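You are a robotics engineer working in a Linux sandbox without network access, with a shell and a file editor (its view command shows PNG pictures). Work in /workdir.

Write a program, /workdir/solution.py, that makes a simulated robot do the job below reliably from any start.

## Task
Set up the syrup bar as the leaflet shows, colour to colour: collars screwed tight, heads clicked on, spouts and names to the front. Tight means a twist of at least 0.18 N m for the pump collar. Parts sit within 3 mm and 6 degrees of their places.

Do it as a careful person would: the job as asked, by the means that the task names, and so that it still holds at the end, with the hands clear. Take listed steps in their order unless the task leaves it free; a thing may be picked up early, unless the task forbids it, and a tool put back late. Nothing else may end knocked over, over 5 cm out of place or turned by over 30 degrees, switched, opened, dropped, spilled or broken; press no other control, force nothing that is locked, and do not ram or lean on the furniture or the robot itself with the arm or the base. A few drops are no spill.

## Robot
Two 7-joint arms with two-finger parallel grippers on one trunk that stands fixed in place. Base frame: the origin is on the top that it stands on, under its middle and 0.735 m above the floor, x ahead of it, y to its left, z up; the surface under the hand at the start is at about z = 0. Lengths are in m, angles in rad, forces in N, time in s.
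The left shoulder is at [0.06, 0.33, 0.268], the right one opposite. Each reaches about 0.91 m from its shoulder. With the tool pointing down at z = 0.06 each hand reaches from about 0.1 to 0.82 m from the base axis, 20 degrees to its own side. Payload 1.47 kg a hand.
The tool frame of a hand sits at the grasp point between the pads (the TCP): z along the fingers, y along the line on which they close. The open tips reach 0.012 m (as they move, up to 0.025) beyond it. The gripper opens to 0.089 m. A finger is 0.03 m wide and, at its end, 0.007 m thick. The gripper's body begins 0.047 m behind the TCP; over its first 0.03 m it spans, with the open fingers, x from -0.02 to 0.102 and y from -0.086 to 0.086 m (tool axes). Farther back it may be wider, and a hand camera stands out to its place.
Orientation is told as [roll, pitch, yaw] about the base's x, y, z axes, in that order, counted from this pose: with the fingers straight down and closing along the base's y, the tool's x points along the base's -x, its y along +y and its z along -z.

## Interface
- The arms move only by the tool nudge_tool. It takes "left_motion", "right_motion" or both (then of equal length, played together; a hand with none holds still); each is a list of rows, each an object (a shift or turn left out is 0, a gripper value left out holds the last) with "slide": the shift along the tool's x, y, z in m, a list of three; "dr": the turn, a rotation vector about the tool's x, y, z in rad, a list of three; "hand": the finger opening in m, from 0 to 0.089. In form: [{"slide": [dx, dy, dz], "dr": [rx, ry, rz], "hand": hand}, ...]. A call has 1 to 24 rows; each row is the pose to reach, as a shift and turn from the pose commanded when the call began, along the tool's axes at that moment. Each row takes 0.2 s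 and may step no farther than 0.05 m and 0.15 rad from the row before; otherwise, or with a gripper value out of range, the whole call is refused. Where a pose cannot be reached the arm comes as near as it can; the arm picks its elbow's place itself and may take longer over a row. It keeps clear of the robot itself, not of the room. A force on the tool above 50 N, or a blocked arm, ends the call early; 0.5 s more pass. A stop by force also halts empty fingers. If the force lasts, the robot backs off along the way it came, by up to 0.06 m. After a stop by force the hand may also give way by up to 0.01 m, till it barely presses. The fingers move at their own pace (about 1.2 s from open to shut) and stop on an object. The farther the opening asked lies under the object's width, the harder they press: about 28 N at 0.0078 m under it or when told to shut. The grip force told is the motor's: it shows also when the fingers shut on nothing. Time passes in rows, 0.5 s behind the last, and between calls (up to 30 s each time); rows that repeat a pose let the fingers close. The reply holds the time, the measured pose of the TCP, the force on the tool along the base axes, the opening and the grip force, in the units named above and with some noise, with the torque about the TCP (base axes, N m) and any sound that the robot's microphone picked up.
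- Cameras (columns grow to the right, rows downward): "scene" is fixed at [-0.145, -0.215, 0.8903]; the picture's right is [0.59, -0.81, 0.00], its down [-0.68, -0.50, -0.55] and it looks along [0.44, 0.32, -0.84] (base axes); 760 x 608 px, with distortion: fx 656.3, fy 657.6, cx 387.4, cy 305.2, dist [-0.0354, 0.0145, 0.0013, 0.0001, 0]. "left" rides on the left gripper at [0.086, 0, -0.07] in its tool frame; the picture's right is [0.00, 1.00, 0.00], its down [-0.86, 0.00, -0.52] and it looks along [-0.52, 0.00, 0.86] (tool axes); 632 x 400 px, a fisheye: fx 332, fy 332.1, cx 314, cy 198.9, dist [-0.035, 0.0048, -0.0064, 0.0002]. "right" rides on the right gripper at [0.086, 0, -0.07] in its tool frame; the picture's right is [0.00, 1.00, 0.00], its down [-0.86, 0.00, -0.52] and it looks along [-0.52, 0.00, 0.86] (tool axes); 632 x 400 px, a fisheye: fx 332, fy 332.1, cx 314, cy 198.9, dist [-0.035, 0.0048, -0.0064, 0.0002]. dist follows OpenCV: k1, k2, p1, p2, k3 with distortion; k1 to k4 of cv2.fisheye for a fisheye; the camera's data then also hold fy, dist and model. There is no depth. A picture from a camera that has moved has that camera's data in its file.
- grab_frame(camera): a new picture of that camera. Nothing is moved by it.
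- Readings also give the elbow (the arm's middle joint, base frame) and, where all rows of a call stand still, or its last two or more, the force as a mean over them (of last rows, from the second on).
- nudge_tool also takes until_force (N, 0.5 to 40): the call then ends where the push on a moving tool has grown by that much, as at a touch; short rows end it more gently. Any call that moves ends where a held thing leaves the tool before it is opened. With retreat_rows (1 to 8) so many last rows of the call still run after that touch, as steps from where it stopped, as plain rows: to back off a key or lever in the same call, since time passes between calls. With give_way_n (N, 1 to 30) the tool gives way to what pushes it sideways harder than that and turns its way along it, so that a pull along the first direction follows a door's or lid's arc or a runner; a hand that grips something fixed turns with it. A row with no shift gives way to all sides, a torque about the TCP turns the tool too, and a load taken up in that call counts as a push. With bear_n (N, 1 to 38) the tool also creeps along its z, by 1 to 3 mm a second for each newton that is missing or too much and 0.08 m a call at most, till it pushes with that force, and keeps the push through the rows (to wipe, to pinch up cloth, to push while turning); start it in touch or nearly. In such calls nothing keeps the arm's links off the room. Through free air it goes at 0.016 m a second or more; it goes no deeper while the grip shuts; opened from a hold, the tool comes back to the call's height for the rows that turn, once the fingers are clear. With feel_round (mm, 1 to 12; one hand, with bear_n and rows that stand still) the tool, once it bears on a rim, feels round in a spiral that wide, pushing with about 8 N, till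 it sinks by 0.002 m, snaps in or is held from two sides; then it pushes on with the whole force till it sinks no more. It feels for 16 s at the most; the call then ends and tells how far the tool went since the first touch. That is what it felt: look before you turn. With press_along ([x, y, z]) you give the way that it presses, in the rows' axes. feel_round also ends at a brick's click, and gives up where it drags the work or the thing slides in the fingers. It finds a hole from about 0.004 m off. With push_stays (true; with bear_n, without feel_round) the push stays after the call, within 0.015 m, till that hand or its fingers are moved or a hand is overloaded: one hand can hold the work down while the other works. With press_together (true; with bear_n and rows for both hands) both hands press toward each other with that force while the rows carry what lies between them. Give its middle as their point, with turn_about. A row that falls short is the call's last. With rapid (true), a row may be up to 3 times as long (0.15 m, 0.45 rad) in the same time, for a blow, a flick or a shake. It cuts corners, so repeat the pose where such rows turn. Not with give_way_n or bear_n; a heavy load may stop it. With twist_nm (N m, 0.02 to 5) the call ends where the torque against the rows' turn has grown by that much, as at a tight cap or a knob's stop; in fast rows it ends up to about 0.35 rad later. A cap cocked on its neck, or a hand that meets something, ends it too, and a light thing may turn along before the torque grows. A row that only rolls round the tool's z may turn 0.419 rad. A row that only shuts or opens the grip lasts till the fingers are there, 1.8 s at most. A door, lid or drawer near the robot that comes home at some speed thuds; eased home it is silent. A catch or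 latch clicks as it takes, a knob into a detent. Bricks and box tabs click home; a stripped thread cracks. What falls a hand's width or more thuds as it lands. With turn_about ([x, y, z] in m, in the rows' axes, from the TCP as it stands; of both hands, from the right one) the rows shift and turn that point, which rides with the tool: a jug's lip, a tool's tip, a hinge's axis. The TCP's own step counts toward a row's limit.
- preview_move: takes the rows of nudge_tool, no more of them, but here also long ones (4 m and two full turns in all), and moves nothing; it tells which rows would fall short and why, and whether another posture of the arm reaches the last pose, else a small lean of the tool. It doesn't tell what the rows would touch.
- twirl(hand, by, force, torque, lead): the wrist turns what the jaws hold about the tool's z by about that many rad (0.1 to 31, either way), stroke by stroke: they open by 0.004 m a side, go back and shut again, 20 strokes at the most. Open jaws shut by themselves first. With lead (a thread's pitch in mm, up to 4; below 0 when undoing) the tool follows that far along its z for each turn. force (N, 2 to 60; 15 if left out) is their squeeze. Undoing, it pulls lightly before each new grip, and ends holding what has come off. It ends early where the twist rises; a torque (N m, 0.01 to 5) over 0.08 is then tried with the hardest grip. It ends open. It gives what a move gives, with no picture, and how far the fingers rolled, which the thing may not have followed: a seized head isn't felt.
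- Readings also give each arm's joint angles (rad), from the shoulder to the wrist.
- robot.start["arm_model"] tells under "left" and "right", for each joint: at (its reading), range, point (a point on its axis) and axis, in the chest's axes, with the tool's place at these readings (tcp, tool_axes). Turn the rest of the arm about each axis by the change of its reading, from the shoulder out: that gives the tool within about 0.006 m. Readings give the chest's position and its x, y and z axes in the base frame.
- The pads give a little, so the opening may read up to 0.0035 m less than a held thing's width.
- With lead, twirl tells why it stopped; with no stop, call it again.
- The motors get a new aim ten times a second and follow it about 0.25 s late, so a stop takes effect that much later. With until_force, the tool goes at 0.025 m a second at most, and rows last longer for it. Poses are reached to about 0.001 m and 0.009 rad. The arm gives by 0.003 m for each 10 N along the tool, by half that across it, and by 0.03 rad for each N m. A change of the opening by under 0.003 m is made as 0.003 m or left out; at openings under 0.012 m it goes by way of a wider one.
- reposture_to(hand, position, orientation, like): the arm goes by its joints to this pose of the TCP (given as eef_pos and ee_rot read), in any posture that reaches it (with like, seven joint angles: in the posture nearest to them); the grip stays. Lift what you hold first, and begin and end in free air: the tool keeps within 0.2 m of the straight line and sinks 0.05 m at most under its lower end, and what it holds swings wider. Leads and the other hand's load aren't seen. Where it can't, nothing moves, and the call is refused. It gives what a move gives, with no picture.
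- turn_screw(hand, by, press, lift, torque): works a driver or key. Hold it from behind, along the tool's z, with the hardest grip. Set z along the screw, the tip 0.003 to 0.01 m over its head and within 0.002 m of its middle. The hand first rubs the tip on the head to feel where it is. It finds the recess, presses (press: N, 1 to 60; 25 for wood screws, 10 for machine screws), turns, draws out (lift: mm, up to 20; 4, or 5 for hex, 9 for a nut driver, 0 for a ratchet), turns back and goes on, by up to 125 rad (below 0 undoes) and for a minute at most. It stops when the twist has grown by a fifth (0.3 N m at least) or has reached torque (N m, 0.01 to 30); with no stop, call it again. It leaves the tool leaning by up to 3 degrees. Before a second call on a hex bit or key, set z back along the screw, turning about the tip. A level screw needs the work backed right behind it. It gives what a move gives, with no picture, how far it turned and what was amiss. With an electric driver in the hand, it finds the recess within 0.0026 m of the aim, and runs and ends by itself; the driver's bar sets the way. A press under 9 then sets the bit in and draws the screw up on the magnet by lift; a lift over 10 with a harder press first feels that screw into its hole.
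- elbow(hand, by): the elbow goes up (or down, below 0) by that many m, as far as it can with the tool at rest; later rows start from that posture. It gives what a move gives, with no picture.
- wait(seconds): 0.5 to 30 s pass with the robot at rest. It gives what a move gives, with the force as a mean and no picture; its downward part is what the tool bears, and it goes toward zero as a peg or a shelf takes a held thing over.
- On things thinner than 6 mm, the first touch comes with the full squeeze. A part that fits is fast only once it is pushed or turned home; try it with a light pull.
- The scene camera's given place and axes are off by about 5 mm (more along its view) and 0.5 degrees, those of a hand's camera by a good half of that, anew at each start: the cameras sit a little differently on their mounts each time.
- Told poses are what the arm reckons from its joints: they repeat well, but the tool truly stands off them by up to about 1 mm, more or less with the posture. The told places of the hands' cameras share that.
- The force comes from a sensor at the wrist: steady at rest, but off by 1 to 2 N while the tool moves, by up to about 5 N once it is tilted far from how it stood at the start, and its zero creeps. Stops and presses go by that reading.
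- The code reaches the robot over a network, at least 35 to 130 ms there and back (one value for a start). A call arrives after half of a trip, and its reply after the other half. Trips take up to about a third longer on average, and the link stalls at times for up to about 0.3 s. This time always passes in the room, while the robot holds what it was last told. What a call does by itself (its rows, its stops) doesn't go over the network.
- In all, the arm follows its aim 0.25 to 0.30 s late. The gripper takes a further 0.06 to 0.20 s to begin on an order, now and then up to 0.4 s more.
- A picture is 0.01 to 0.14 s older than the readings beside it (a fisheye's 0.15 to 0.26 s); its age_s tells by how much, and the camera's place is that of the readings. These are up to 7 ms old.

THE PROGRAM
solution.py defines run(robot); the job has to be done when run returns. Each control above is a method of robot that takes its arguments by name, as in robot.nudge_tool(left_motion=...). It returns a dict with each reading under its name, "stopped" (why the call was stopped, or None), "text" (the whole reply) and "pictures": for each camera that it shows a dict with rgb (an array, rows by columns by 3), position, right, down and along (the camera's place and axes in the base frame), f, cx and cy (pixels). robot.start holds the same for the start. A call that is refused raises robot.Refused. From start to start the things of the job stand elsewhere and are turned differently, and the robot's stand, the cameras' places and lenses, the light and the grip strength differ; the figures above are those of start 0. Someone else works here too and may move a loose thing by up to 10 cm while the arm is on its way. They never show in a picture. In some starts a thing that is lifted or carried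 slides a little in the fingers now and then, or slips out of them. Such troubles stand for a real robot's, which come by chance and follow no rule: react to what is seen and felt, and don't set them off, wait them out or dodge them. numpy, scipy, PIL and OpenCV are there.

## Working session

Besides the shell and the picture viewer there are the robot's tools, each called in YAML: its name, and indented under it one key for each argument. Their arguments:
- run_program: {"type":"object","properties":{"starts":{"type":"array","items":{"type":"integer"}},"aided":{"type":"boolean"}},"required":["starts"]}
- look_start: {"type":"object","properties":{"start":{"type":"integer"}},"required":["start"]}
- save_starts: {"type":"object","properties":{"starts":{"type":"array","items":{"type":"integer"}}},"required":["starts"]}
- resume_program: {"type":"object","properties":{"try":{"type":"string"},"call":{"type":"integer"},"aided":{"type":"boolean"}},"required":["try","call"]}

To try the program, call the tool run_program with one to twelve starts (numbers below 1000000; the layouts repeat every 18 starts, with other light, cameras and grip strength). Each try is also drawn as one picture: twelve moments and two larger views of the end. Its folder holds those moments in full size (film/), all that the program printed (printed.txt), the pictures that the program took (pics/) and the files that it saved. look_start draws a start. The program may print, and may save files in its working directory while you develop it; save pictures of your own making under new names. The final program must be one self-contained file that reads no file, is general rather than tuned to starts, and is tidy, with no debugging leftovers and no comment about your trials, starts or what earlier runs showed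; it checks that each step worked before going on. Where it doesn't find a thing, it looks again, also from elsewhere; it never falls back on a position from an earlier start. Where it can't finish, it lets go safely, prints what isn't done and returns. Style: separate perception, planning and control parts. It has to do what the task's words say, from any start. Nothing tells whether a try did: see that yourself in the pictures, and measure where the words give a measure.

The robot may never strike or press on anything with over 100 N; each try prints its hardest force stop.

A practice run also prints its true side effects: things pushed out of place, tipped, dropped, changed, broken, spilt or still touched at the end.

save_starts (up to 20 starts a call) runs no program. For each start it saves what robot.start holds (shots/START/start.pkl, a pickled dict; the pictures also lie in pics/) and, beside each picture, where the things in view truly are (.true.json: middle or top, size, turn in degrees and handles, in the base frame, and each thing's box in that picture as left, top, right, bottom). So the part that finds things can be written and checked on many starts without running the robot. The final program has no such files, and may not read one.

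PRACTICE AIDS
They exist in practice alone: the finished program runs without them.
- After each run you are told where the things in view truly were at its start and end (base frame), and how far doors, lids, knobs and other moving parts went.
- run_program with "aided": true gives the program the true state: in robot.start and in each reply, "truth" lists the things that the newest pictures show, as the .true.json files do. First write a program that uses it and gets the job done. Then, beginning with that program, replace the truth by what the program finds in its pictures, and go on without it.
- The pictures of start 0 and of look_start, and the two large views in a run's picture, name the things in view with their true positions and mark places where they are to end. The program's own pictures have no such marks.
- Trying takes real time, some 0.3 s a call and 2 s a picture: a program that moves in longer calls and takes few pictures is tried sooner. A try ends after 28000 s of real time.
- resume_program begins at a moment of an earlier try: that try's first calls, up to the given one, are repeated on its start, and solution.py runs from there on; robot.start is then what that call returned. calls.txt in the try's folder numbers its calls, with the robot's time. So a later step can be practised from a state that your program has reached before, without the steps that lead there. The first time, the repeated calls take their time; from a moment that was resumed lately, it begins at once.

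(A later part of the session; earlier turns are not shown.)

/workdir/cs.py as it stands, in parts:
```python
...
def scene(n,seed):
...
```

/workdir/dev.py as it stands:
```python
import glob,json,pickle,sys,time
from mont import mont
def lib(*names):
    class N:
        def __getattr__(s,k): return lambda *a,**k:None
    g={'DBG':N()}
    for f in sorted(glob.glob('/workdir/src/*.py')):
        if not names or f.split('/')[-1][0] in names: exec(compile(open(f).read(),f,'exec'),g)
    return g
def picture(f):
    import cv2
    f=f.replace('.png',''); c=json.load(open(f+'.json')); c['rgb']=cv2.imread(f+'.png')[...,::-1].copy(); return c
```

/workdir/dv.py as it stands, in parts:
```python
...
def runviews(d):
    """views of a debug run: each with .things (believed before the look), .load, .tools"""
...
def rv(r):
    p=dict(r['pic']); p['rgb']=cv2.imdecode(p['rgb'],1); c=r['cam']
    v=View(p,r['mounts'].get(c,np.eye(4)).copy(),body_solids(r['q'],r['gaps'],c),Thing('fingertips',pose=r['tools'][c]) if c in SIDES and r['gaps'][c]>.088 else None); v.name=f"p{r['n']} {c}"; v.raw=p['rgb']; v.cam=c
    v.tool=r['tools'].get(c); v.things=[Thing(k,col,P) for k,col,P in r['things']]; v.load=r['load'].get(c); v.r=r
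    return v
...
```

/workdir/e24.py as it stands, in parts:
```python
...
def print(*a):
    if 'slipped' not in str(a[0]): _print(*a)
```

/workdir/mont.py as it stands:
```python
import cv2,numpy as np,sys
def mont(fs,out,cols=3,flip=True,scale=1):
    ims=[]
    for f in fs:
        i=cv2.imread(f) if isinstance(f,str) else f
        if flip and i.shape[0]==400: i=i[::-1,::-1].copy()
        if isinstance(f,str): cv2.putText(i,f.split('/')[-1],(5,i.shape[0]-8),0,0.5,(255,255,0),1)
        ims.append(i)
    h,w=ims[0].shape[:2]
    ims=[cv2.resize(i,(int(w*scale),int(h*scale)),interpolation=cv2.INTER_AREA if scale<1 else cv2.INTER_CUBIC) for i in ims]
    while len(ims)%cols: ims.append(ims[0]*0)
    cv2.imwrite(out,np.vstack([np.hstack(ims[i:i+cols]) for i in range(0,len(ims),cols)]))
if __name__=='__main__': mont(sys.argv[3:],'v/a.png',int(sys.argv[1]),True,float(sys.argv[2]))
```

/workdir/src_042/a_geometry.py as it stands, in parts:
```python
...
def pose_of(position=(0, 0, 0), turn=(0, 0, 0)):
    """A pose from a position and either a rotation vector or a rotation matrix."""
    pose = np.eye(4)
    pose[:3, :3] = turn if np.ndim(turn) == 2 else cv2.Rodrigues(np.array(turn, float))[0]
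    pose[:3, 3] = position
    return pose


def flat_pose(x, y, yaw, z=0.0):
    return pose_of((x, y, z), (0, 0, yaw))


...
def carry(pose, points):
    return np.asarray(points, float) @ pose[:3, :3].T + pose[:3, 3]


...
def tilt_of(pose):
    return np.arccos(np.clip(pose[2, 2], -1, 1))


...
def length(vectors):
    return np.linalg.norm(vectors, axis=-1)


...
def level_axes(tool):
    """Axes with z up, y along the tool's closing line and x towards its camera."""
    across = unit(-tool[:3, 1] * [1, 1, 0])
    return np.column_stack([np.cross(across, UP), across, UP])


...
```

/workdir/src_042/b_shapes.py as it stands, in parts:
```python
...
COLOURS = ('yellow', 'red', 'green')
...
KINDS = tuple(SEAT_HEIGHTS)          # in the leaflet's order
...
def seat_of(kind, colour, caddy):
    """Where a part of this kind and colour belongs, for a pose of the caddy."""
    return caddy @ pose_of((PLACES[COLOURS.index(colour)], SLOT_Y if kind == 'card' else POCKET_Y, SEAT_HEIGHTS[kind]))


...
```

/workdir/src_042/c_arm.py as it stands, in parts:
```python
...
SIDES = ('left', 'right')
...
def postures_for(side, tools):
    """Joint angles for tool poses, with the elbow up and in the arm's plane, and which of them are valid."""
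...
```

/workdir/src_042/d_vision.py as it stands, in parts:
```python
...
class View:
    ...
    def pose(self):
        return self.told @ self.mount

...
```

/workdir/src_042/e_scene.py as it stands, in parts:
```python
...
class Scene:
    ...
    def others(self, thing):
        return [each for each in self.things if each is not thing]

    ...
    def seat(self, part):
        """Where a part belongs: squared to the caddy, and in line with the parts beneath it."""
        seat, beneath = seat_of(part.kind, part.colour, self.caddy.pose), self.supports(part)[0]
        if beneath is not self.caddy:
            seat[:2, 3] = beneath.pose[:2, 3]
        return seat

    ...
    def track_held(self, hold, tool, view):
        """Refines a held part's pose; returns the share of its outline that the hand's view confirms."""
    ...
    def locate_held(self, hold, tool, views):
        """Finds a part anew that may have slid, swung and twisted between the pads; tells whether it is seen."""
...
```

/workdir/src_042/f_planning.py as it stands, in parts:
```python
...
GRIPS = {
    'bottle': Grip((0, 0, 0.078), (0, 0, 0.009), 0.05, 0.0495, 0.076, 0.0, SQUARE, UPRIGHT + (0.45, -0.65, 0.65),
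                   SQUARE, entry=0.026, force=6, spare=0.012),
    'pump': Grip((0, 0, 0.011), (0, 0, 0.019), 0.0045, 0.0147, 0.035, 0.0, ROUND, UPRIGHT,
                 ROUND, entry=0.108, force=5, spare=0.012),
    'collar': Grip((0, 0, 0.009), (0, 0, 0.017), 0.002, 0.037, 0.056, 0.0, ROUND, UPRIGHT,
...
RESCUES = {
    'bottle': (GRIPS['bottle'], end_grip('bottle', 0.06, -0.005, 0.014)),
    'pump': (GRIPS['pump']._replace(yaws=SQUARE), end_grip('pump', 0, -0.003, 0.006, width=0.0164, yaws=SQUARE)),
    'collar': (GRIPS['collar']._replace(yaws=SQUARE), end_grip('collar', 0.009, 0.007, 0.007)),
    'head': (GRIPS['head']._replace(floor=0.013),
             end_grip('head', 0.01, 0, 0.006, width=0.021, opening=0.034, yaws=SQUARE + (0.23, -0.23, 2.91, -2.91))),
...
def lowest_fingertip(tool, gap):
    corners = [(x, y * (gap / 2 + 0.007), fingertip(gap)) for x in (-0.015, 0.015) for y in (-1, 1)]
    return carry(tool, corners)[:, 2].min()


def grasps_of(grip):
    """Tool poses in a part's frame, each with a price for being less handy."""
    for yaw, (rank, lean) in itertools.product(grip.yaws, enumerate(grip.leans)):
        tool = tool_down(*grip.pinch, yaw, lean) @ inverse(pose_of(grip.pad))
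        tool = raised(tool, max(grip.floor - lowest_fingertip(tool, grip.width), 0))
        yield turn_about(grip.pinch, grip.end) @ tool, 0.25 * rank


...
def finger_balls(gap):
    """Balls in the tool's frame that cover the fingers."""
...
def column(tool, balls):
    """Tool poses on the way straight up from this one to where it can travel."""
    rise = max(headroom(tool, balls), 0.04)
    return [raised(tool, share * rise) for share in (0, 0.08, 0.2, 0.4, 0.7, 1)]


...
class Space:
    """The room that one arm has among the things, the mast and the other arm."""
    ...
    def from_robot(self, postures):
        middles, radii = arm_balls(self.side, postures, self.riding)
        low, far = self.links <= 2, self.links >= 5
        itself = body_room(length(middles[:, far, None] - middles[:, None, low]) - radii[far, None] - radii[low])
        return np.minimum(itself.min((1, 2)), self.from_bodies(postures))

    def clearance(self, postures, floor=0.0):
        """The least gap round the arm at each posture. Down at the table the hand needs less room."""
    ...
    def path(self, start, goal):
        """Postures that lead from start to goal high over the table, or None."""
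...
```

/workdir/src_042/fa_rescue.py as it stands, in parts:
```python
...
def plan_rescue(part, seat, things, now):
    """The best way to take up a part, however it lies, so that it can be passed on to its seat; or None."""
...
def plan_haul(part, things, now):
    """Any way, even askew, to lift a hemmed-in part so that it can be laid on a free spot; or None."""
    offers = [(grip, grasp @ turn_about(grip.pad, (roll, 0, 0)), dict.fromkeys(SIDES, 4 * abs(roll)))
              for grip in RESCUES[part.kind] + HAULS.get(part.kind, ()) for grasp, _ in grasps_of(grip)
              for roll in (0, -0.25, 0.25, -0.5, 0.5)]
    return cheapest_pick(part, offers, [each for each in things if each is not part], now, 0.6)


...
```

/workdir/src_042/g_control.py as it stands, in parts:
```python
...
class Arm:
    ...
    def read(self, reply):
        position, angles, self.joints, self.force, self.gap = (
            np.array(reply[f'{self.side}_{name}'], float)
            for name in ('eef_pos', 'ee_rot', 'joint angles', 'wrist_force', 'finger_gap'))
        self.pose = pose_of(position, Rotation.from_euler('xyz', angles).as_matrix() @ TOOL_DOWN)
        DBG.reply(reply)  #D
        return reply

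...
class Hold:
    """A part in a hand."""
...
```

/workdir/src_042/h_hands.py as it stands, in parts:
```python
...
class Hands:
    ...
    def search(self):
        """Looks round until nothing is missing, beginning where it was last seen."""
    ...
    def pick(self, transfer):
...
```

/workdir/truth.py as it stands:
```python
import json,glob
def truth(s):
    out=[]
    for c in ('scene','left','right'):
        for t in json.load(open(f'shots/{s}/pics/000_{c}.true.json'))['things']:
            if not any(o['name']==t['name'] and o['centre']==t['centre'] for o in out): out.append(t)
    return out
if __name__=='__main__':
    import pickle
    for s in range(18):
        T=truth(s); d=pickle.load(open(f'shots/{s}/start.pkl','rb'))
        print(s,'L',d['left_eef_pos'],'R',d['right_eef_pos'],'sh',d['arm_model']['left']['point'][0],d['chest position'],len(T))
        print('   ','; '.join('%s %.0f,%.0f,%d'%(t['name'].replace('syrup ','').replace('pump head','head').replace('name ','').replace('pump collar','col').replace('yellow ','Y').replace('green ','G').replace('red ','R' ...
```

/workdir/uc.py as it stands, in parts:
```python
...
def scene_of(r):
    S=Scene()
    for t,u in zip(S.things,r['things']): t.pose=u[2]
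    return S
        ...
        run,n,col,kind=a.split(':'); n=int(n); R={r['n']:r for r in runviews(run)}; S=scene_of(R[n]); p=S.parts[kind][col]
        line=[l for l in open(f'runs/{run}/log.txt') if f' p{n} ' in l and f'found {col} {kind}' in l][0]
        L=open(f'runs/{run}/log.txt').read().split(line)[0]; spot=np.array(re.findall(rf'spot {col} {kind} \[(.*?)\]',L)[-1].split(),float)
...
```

```bash
cd /workdir && cat > x.py <<'E'
import sys; sys.argv=['cs.py','0','0']
exec(open('cs.py').read())
S=scene(17,0); S.caddy.pose=flat_pose(.314,.189,np.radians(162))
for k in KINDS:
    for c in COLOURS: S.parts[k][c].pose=seat_of(k,c,S.caddy.pose)
card=S.parts['card']['green']
def lay(x,y,a): return flat_pose(x,y,a,.0015)@pose_of(turn=(-np.pi/2,0,0))@pose_of((0,0,-.023))
if __name__=='__main__':
  for a in (112,22,67):
    card.pose=lay(.185,.342,np.radians(a)); t=plan_rescue(card,S.seat(card),S.things,now); h=plan_haul(card,S.things,now)
    print(a,t and (t.price,t.pick.side),h and (h.price,h.pick.side))
  for y in np.arange(.5,.24,-.03):
    row=''
    for x in np.arange(.14,.3,.02):
        card.pose=lay(x,y,np.radians(112)); h=plan_haul(card,S.things,now); row+=h.pick.side[0] if h else '.'
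    print(round(y,2),row,flush=True)
E
python3 x.py
```

```text
112 None None
22 None None
67 None None
0.5 ..llllll
0.47 ....llll
0.44 ......ll
0.41 .......l
0.38 .......l
0.35 ......ll
0.32 ..rrrrll
0.29 ...rrrrr
0.26 ........
```

```bash
cd /workdir && cat > x2.py <<'E'
from x import *
card.pose=lay(.185,.342,np.radians(112)); things=S.others(card)
for side in SIDES:
  for grip in RESCUES['card'][1:5]:
    f=finger_balls(grip.opening); sp=Space(side,things,f)
    for grasp,_ in grasps_of(grip):
        tool=card.pose@grasp
        if not(tool[2,2]<-.55 and lowest_fingertip(tool,grip.width)>-.0012): continue
        col=column(tool,f); q,v=postures_for(side,col)
        print(side,tool[:3,2].round(2),tool[:3,0].round(1),''.join('01'[int(b)] for b in v),(sp.clearance(q)*1000).round(),(sp.from_robot(q)*1000).round(),q[0].round(1))
E
python3 x2.py | sort -u | head -70
```

```text
left [ 0. -0. -1.] [ 0.4 -0.9  0. ] 000011 [-34. -34. -28.  -8. -10.  -9.] [-34. -34. -28.  -8. -10.  -9.] [-0.3 -1.8  0.   3.5  0.   1.4 -1.4]
left [ 0. -0. -1.] [-0.9 -0.4  0. ] 000011 [-34. -34. -46. -31. -37. -20.] [-34. -34. -34. -31. -37. -20.] [-0.  -1.8  0.   3.6 -0.   1.4 -2.8]
left [-0.  0. -1.] [ 0.4 -0.9 -0. ] 000011 [-32. -30. -23. -18.   3.   1.] [-32. -30. -23.  -4.   3.   1.] [ 0.1 -1.4  0.   3.5 -0.   1.  -1.1]
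left [-0.  0. -1.] [ 0.9  0.4 -0. ] 000011 [-24. -23. -17.  -0.  12.  21.] [-24. -23. -17.  -0.  12.  21.] [-0.1 -1.   0.   3.4 -0.   0.7  0.2]
left [-0.  0. -1.] [-0.4  0.9  0. ] 000011 [-32. -30. -23.  -4.   3.   1.] [-32. -30. -23.  -4.   3.   1.] [ 0.1 -1.4  0.   3.5 -0.   1.   2. ]
left [-0.  0. -1.] [0.9 0.4 0. ] 000011 [-34. -34. -46. -12. -12.   2.] [-34. -34. -34. -12. -12.   2.] [-0.  -1.8  0.   3.6 -0.   1.4  0.3]
left [-0. -0. -1.] [-0.4  0.9 -0. ] 000011 [-34. -34. -28.  -8. -10.  -9.] [-34. -34. -28.  -8. -10.  -9.] [-0.3 -1.8  0.   3.5 -0.   1.4  1.7]
left [-0. -0. -1.] [-0.9 -0.4  0. ] 000000 [-24. -23. -17. -15. -16.  -6.] [-24. -23. -17. -15. -16.  -6.] [-0.1 -1.   0.   3.4  0.   0.7 -2.9]
right [ 0. -0. -1.] [ 0.4 -0.9  0. ] 111110 [-13. -12. -10.  -8. -10. -11.] [-13. -12. -10.  -8. -10. -11.] [ 1.4  1.1  0.   0.9 -0.   1.1  2.6]
right [ 0. -0. -1.] [-0.9 -0.4  0. ] 111111 [-29. -33. -30. -31. -32. -17.] [-29. -33. -30. -31. -32. -17.] [ 1.4  1.   0.   1.2 -0.   1.  -2.1]
right [-0.  0. -1.] [ 0.4 -0.9 -0. ] 111111 [-22. -16.   0. -18.   3.   3.] [0. 1. 3. 4. 3. 3.] [1.4 0.9 0.  1.3 0.  1.  2.6]
right [-0.  0. -1.] [ 0.9  0.4 -0. ] 111110 [ 8.  9. 12. 13. 12. 20.] [ 8.  9. 12. 13. 12. 20.] [1.4 1.1 0.  1.  0.  1.1 1. ]
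right [-0.  0. -1.] [-0.4  0.9  0. ] 111111 [0. 1. 3. 4. 3. 3.] [0. 1. 3. 4. 3. 3.] [ 1.4  0.9  0.   1.3  0.   1.  -0.6]
right [-0.  0. -1.] [0.9 0.4 0. ] 111111 [-12. -12. -11. -10. -12.   2.] [-12. -12. -11. -10. -12.   2.] [1.4 1.  0.  1.2 0.  1.  1. ]
right [-0. -0. -1.] [-0.4  0.9 -0. ] 111110 [-13. -12. -10.  -8. -10. -11.] [-13. -12. -10.  -8. -10. -11.] [ 1.4  1.1  0.   0.9  0.   1.1 -0.6]
right [-0. -0. -1.] [-0.9 -0.4  0. ] 111110 [-15. -17. -15. -15. -16.  -7.] [-15. -17. -15. -15. -16.  -7.] [ 1.4  1.1  0.   1.   0.   1.1 -2.2]
```

```bash
cd /workdir && grep grab_frame runs/042_start233/calls.txt | awk '$2>1420 && $2<1600' | tr '\n' ';'; echo; grep grab_frame runs/042_start244/calls.txt | awk '$2>1180 && $2<1420' | tr '\n' ';'
```

```text
762 1428.3 s grab_frame;765 1432.3 s grab_frame;772 1443.7 s grab_frame;775 1452.7 s grab_frame;782 1462.8 s grab_frame;787 1470.5 s grab_frame;790 1479.8 s grab_frame;793 1483.8 s grab_frame;800 1495.2 s grab_frame;807 1503.8 s grab_frame;811 1508.8 s grab_frame;813 1509.9 s grab_frame;817 1515.4 s grab_frame;823 1522.3 s grab_frame;826 1524.3 s grab_frame;828 1525.4 s grab_frame;834 1534.0 s grab_frame;837 1537.4 s grab_frame;842 1544.9 s grab_frame;846 1550.7 s grab_frame;851 1559.7 s grab_frame;855 1564.7 s grab_frame;858 1571.5 s grab_frame;861 1576.2 s grab_frame;864 1579.2 s grab_frame;867 1583.5 s grab_frame;870 1587.0 s grab_frame;875 1596.1 s grab_frame;
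615 1197.3 s grab_frame;618 1207.5 s grab_frame;621 1211.7 s grab_frame;628 1223.3 s grab_frame;631 1232.4 s grab_frame;637 1241.2 s grab_frame;642 1249.4 s grab_frame;645 1258.8 s grab_frame;648 1262.8 s grab_frame;655 1274.1 s grab_frame;662 1283.1 s grab_frame;666 1288.1 s grab_frame;668 1289.2 s grab_frame;672 1295.0 s grab_frame;675 1304.1 s grab_frame;681 1312.9 s grab_frame;688 1325.3 s grab_frame;691 1334.7 s grab_frame;694 1338.9 s grab_frame;701 1350.7 s grab_frame;714 1370.1 s grab_frame;717 1373.5 s grab_frame;723 1383.7 s grab_frame;727 1389.6 s grab_frame;732 1399.3 s grab_frame;736 1404.3 s grab_frame;739 1410.4 s grab_frame;742 1415.2 s grab_frame;745 1418.2 s grab_frame;
```

```bash
cd /workdir && A=runs/042_start233/pics; B=runs/042_start244/pics; python3 mont.py 4 0.62 $A/793*.png $A/800*.png $A/811*.png $A/813*.png $A/817*.png $A/826*.png $A/828*.png $B/655*.png $B/666*.png $B/668*.png $B/694*.png $B/701*.png; sed -n '793,836p' runs/042_start233/calls.txt | cut -c1-30 | tr '\n' ';'
```

```text
793 1483.8 s grab_frame;794 1485.3 s nudge_tool;795 1487.1 s nudge_tool;796 1489.1 s nudge_tool;797 1491.7 s reposture_to;798 1494.1 s reposture_to;799 1495.2 s wait;800 1495.2 s grab_frame;801 1496.3 s wait;802 1497.4 s wait;803 1499.0 s nudge_tool;804 1501.3 s reposture_to;805 1502.7 s reposture_to;806 1503.8 s wait;807 1503.8 s grab_frame;808 1505.8 s reposture_to;809 1507.7 s reposture_to;810 1508.7 s wait;811 1508.8 s grab_frame;812 1509.8 s wait;813 1509.9 s grab_frame;814 1512.9 s reposture_to;815 1514.3 s reposture_to;816 1515.3 s wait;817 1515.4 s grab_frame;818 1516.5 s wait;819 1517.5 s wait;820 1518.3 s nudge_tool;821 1521.2 s reposture_to;822 1522.2 s wait;823 1522.3 s grab_frame;824 1523.2 s reposture_to;825 1524.2 s wait;826 1524.3 s grab_frame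;827 1525.4 s wait;828 1525.4 s grab_frame;829 1528.5 s reposture_to;830 1529.6 s wait;831 1530.6 s wait;832 1532.9 s reposture_to;833 1534.0 s wait;834 1534.0 s grab_frame;835 1536.3 s reposture_to;836 1537.3 s wait;[ WARN:0@0.010] global loadsave.cpp:275 findDecoder imread_('runs/042_start233/pics/793*.png'): can't open/read file: check file path/integrity
Traceback (most recent call last):
  File "/workdir/mont.py", line 13, in <module>
    if __name__=='__main__': mont(sys.argv[3:],'v/a.png',int(sys.argv[1]),True,float(sys.argv[2]))
                             ~~~~^^^^^^^^^^^^^^^^^^^^^^^^^^^^^^^^^^^^^^^^^^^^^^^^^^^^^^^^^^^^^^^^^
  File "/workdir/mont.py", line 6, in mont
    if flip and i.shape[0]==400: i=i[::-1,::-1].copy()
                ^^^^^^^
AttributeError: 'NoneType' object has no attribute 'shape'
```

View /workdir/v/a.png

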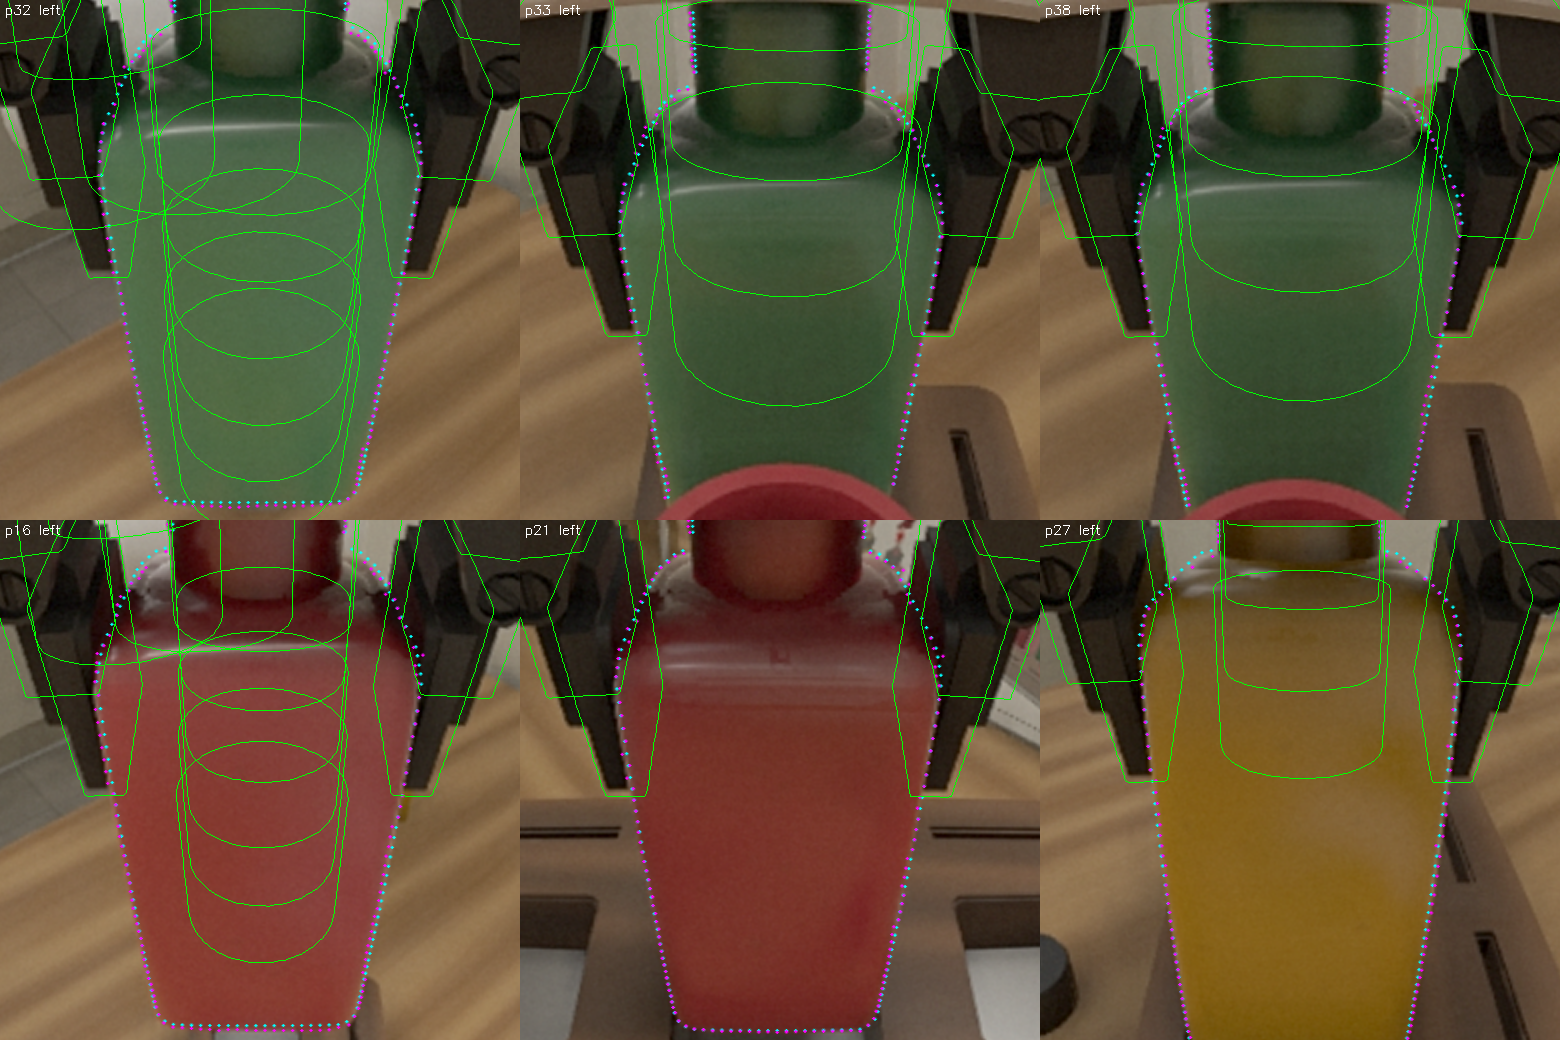

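```bash
cd /workdir && cat > pc.py <<'E'
"""pc.py cols scale run:call ... : montage of the pictures of these grab_frame calls"""
import sys,glob,os
from mont import mont
fs=[]
for a in sys.argv[3:]:
    run,call=a.split(':'); d=glob.glob(f'runs/{run}')[0]
    calls=[int(l.split()[0]) for l in open(d+'/calls.txt') if 'grab_frame' in l]
    P=sorted(glob.glob(d+'/pics/*.png'),key=lambda f:int(os.path.basename(f).split('_')[0]))[-len(calls):]
    fs.append(P[calls.index(int(call))])
mont(fs,'v/b.png',int(sys.argv[1]),True,float(sys.argv[2])); print(fs)
E
A=042_start233; B=042_start244; python3 pc.py 4 0.62 $A:793 $A:800 $A:811 $A:813 $A:817 $A:826 $A:828 $B:655 $B:666 $B:668 $B:694 $B:701
```

```text
['runs/042_start233/pics/848_left.png', 'runs/042_start233/pics/856_left.png', 'runs/042_start233/pics/867_right.png', 'runs/042_start233/pics/869_left.png', 'runs/042_start233/pics/873_left.png', 'runs/042_start233/pics/882_right.png', 'runs/042_start233/pics/884_left.png', 'runs/042_start244/pics/711_left.png', 'runs/042_start244/pics/722_right.png', 'runs/042_start244/pics/724_left.png', 'runs/042_start244/pics/751_left.png', 'runs/042_start244/pics/758_left.png']
```

View /workdir/v/b.png

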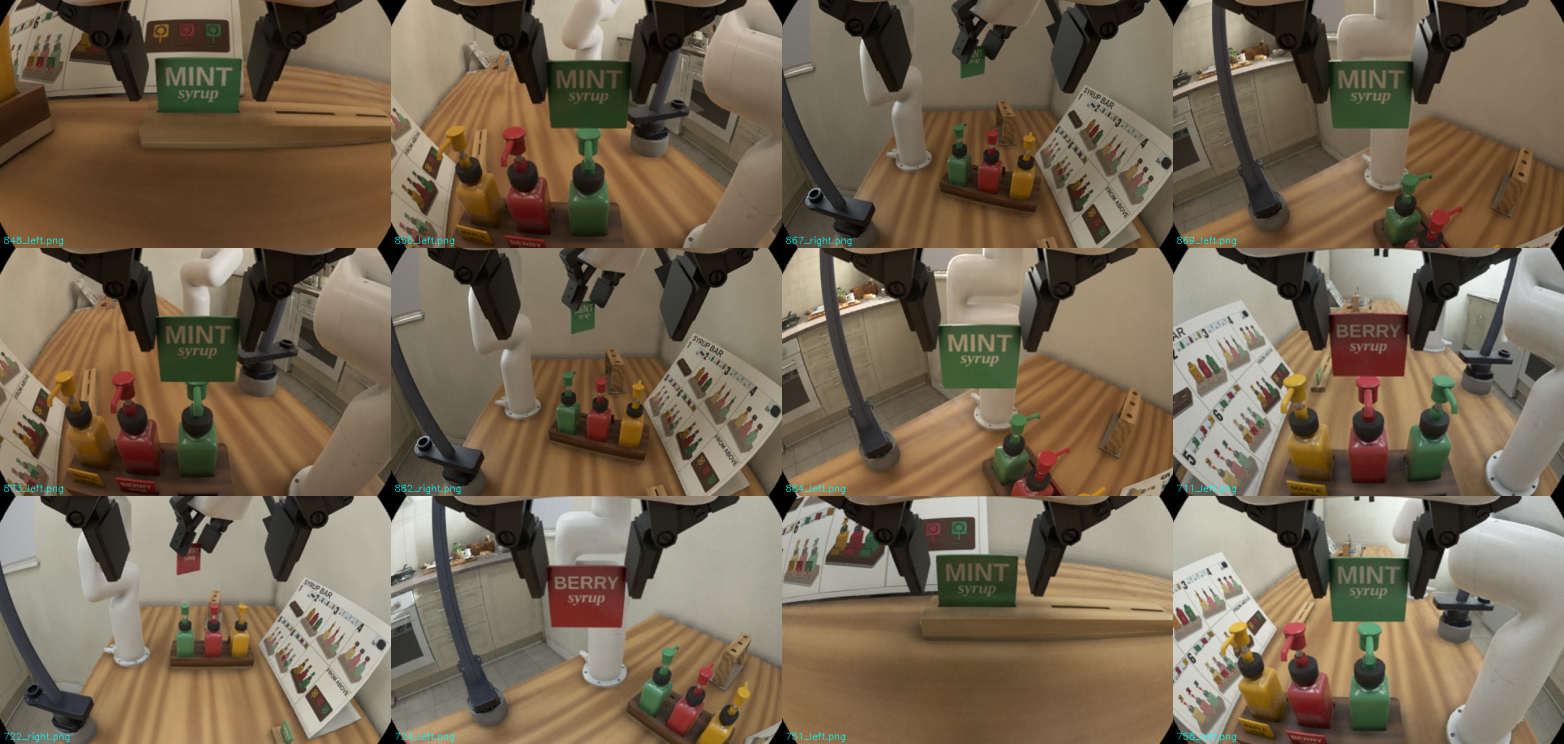

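```bash
cd /workdir && cat runs/03[0789]*/printed.txt runs/04*/printed.txt | grep -o "[a-z]* seems to have slipped" | sort | uniq -c; cat > x2.py <<'E'
import re,glob,collections,numpy as np
D=collections.defaultdict(list)
for f in sorted(glob.glob('runs/0[23]*/log.txt')):
    if int(f[5:8])<22: continue
    for l in open(f):
        m=re.search(r'p(\d+) +held \w+ (\w+) (\S+)/0.00 .* err \[(.*?)\] true (\S+) (\S+)',l)
        if m: D[m[2]].append((float(m[3]),np.linalg.norm(np.array(m[4].split(),float)),f[5:-8],m[1]))
for k,v in D.items():
    a=np.array([x[:2] for x in v]); print(k,len(a))
    bins=[0,.2,.3,.4,.45,.5,.58,.7,.8,1.01]
    for lo,hi in ((0,1.8),(1.8,3),(3,5),(5,30)):
        s=a[(a[:,1]>=lo)&(a[:,1]<hi),0]; print(f'  err {lo}-{hi}:',np.histogram(s,bins)[0])
print(bins)
E
python3 x2.py
```

```text
     33 bottle seems to have slipped
     13 card seems to have slipped
      3 collar seems to have slipped
      1 head seems to have slipped
     65 pump seems to have slipped
bottle 355
  err 0-1.8: [ 13   3   3   0   1   8  31  84 183]
  err 1.8-3: [0 0 1 0 0 2 1 4 6]
  err 3-5: [4 0 0 0 0 0 0 0 0]
  err 5-30: [9 0 0 0 0 0 0 0 0]
pump 377
  err 0-1.8: [  0   1   5   5  18  54  80  75 113]
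  err 1.8-3: [0 1 1 2 1 0 5 4 3]
  err 3-5: [0 1 1 0 0 0 0 0 0]
  err 5-30: [2 4 0 0 0 0 0 0 0]
collar 306
  err 0-1.8: [  0   0   0   0   0   0   0   1 240]
  err 1.8-3: [0 0 0 0 0 2 0 1 5]
  err 3-5: [4 0 0 0 0 0 0 0 0]
  err 5-30: [ 7  2  4  2 14 21  1  0  0]
head 279
  err 0-1.8: [  0   0   0   0   0   1   0  15 249]
  err 1.8-3: [0 0 0 0 0 2 1 2 3]
  err 3-5: [0 0 0 0 1 0 0 0 0]
  err 5-30: [4 1 0 0 0 0 0 0 0]
card 486
  err 0-1.8: [  0   0   1   1   2   6  19  12 390]
  err 1.8-3: [ 0  0  1  0  0  0  5  5 27]
  err 3-5: [3 1 0 0 0 0 0 1 2]
  err 5-30: [8 2 0 0 0 0 0 0 0]
[0, 0.2, 0.3, 0.4, 0.45, 0.5, 0.58, 0.7, 0.8, 1.01]
```

```bash
cd /workdir && cat >> x2.py <<'E'
print()
from dv import *
from uc import scene_of
MID={'bottle':(0,0,.061),'pump':(0,0,-.032),'collar':(0,0,.009),'head':(0,-.016,.012),'card':(0,0,.023)}
cases=collections.defaultdict(list)
for k,v in D.items():
    for a,e,run,n in v:
        if a<.58 and (e>2.5 or k=='card'): cases[run].append((int(n),k,a,e))
out=[]
for run,cs in cases.items():
    R={r['n']:r for r in runviews(run+'/')} if 0 else {r['n']:r for r in runviews(run)}
    cnt=collections.Counter()
    for n,k,a,e in cs:
        cnt[k]+=1
        if cnt[k]>3 or n not in R: continue
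        r=R[n]; v=rv(r)
        if not v.load: continue
        S=scene_of(r); _,c,ih=v.load; h=Hold(S.parts[k][c],GRIPS[k],ih)
        ok=S.locate_held(h,v.tool,[v]); ag=S.track_held(h,v.tool,v); P=v.tool@h.in_hand
        errs=[((carry(P,MID[k])-o['centre'])*1000,o['tilt']) for o in r['truth'] if o['name'].split()[-1]==k]
        err,tilt=min(errs,key=lambda x:length(x[0]))
        out.append(f'{k} {run} p{n} was {a:.2f} {e:.1f} -> {ok} {ag:.2f} {(err@level_axes(v.tool)).round(1)} tilt {np.degrees(tilt_of(P)):.1f} true {tilt}')
print('\n'.join(sorted(out)))
E
python3 x2.py | sed -n '28,200p'
```

```text
bottle 023_start121 p29 was 0.14 4.1 -> True 0.71 [ 0.6  0.  -1.4] tilt 0.4 true 0
bottle 023_start151 p34 was 0.07 5.3 -> True 0.88 [-0.2  0.2 -1.8] tilt 2.4 true 2
bottle 023_start165 p23 was 0.03 15.5 -> True 0.90 [-1.  -0.1 -0.3] tilt 1.0 true 1
bottle 023_start168 p23 was 0.04 14.7 -> True 0.80 [-1.2 -0.3 -1.1] tilt 0.2 true 0
bottle 023_start170 p17 was 0.11 15.2 -> True 0.53 [ 0.3  0.4 -0.5] tilt 0.8 true 1
bottle 023_start174 p23 was 0.08 15.8 -> True 0.71 [0.1 0.1 0.1] tilt 0.2 true 0
bottle 023_start176 p28 was 0.08 31.1 -> True 0.85 [-0.6  0.4 -2.7] tilt 0.3 true 0
bottle 023_start177 p17 was 0.10 17.4 -> True 0.80 [-1.2 -0.1 -0.6] tilt 0.8 true 0
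bottle 028_start187 p29 was 0.06 4.8 -> True 0.82 [-1.1 -0.1 -1.6] tilt 0.7 true 1
bottle 028_start188 p30 was 0.00 3.3 -> True 0.83 [-0.2 -0.4  0.7] tilt 2.3 true 1
bottle 028_start197 p28 was 0.06 6.7 -> True 0.92 [-0.7  0.1  0.7] tilt 1.0 true 1
bottle 028_start197 p39 was 0.07 3.8 -> True 0.76 [-0.2  0.1 -1.4] tilt 0.5 true 0
bottle 037_start54 p22 was 0.11 30.1 -> True 0.88 [-0.6  0.5 -0.1] tilt 0.1 true 0
bottle 037_start59 p23 was 0.07 5.9 -> True 0.82 [-0.1  0.1 -0.9] tilt 0.4 true 0
bottle 037_start59 p28 was 0.15 5.3 -> True 0.84 [-1.1 -0.1 -1.5] tilt 1.4 true 1
card 023_start121 p145 was 0.04 5.8 -> True 0.76 [-0.1 -0.2  0. ] tilt 3.8 true 0
card 023_start162 p111 was 0.47 1.7 -> True 1.00 [-1.3 -0.2  0.2] tilt 4.2 true 2
card 023_start165 p121 was 0.27 7.1 -> True 0.97 [-0.5 -0.4  0.1] tilt 3.4 true 2
card 023_start168 p117 was 0.11 7.7 -> True 0.99 [-0.6  0.1  0.3] tilt 2.1 true 0
card 023_start170 p155 was 0.00 8.3 -> True 1.00 [-0.5  0.3  1.1] tilt 3.6 true 2
card 023_start174 p114 was 0.20 8.6 -> True 0.99 [-1.1 -0.2  0.1] tilt 3.2 true 1
card 023_start177 p141 was 0.06 3.5 -> True 0.92 [-1.3  0.4  0.9] tilt 4.4 true 0
card 023_start177 p151 was 0.01 5.2 -> True 1.00 [-0.7 -0.1 -0.2] tilt 2.5 true 0
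card 023_start177 p162 was 0.00 8.5 -> True 0.97 [-0.4 -0.6 -0.8] tilt 2.7 true 0
card 028_start180 p150 was 0.08 11.1 -> True 1.00 [ 0.4 -1.  -0. ] tilt 1.7 true 1
card 028_start181 p121 was 0.57 1.2 -> True 1.00 [-0.3  0.3  0.4] tilt 7.9 true 5
card 028_start188 p143 was 0.44 1.7 -> True 0.94 [-0.2  0.2 -0.4] tilt 2.6 true 0
card 028_start193 p162 was 0.01 3.1 -> True 1.00 [-0.7 -0.6 -0.1] tilt 1.1 true 0
card 028_start197 p132 was 0.04 4.8 -> True 1.00 [-0.1  0.1  0.9] tilt 3.9 true 2
card 029_start26 p32 was 0.38 0.2 -> True 1.00 [-0.3 -0.1  0.1] tilt 2.5 true 0
card 029_start31 p40 was 0.06 6.8 -> True 0.98 [-1.1 -0.8 -0.2] tilt 1.4 true 1
card 037_start48 p201 was 0.57 0.4 -> True 0.83 [ 0.4 -0.1 -0.6] tilt 2.2 true 1
card 037_start48 p217 was 0.20 3.7 -> True 1.00 [ 0.1  0.2 -0. ] tilt 8.1 true 6
card 037_start48 p227 was 0.09 6.9 -> True 1.00 [ 0.   0.1 -0.1] tilt 0.5 true 2
card 037_start51 p215 was 0.39 2.6 -> True 0.88 [0.1 0.2 0.3] tilt 8.2 true 6
card 037_start56 p208 was 0.50 1.3 -> True 1.00 [-1.4 -0.5 -0.1] tilt 1.8 true 0
card 037_start58 p190 was 0.53 1.0 -> True 0.80 [-0.3  0.3 -0.6] tilt 2.4 true 3
card 037_start58 p191 was 0.49 1.0 -> True 0.85 [ 0.4  1.1 -0. ] tilt 2.0 true 4
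card 037_start58 p192 was 0.57 1.0 -> True 0.92 [ 0.   0.2 -1.1] tilt 2.0 true 4
collar 023_start121 p67 was 0.00 3.6 -> True 1.00 [-0.5 -0.2  0.2] tilt 0.5 true 1
collar 023_start121 p70 was 0.54 5.8 -> True 1.00 [-0.  0.  0.] tilt 1.3 true 0
collar 023_start121 p71 was 0.47 6.0 -> True 0.90 [-1.2  0.1 -0.6] tilt 9.8 true 3
collar 023_start131 p69 was 0.00 4.4 -> True 1.00 [-0.9 -0.  -0.7] tilt 1.7 true 0
collar 023_start131 p72 was 0.54 9.8 -> True 1.00 [-0.7  0.1  0.1] tilt 0.9 true 0
collar 023_start131 p73 was 0.52 9.9 -> True 1.00 [-1.1  0.5 -0.5] tilt 5.0 true 3
collar 023_start165 p78 was 0.03 10.6 -> True 1.00 [-0.8  0.2  0.5] tilt 1.1 true 0
collar 023_start168 p67 was 0.05 10.4 -> True 1.00 [-0.4  0.  -0.6] tilt 2.2 true 1
collar 023_start170 p69 was 0.07 10.7 -> True 0.97 [-2.9  1.1 -2.5] tilt 9.6 true 0
collar 023_start174 p61 was 0.03 10.1 -> True 0.95 [-0.1 -0.1  0.2] tilt 0.3 true 0
collar 023_start177 p75 was 0.15 10.6 -> True 0.97 [-1.6 -0.3 -2. ] tilt 6.9 true 0
collar 023_start177 p88 was 0.09 8.5 -> True 1.00 [-1.  -0.4 -0.4] tilt 9.4 true 7
collar 028_start188 p73 was 0.00 3.7 -> True 1.00 [-0.7 -1.  -1.2] tilt 1.5 true 0
collar 028_start197 p71 was 0.15 3.6 -> True 1.00 [-1.1 -0.1 -0.2] tilt 1.1 true 0
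collar 028_start197 p87 was 0.33 7.5 -> True 0.98 [-1.8  0.3 -0.4] tilt 4.0 true 2
head 023_start165 p109 was 0.07 10.0 -> True 0.90 [-0.8 -0.5 -0.2] tilt 1.5 true 0
head 023_start168 p99 was 0.12 9.7 -> True 0.94 [-0.9  0.3 -1.2] tilt 2.1 true 0
head 023_start170 p112 was 0.54 2.7 -> True 0.76 [-0.4  0.1 -0.9] tilt 9.3 true 9
head 023_start170 p113 was 0.54 3.0 -> True 0.84 [-1.7  0.6 -1.7] tilt 6.2 true 11
head 023_start170 p114 was 0.49 3.2 -> True 0.82 [-1.9  0.4 -2.2] tilt 6.0 true 10
head 023_start174 p103 was 0.19 9.6 -> True 0.98 [-1.4 -0.5 -1. ] tilt 1.5 true 0
head 023_start177 p121 was 0.29 10.3 -> True 0.96 [-1.5  0.7 -1. ] tilt 2.5 true 0
pump 023_start165 p56 was 0.12 22.8 -> True 0.70 [ 9.7  0.2 19.1] tilt 2.1 true 0
pump 023_start168 p51 was 0.28 23.1 -> True 0.44 [-0.   0.1 10.8] tilt 7.5 true 0
pump 023_start170 p42 was 0.20 22.3 -> True 0.85 [2.1 0.  5.7] tilt 1.5 true 0
pump 023_start174 p51 was 0.20 23.7 -> True 0.91 [ 2.4 -0.3  6.5] tilt 1.0 true 0
pump 023_start177 p39 was 0.21 22.5 -> True 0.84 [ 1.2 -0.   2.4] tilt 0.8 true 1
pump 023_start177 p65 was 0.31 3.0 -> True 0.62 [ 2.6 -0.4  2.6] tilt 1.5 true 0
pump 028_start188 p47 was 0.35 4.2 -> True 0.92 [ 1.  -0.4  0.9] tilt 0.6 true 0
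pump 037_start48 p80 was 0.43 2.6 -> True 0.94 [-0.3  0.   0. ] tilt 0.3 true 0
pump 037_start49 p36 was 0.29 4.6 -> True 0.77 [ 2.3 -0.1  4.3] tilt 1.1 true 0
pump 037_start49 p63 was 0.14 30.3 -> True 0.14 [-9.4  0.3 -2.6] tilt 17.4 true 41
pump 037_start59 p73 was 0.19 12.7 -> True 0.33 [10.8 -0.7 13.5] tilt 37.0 true 17
```

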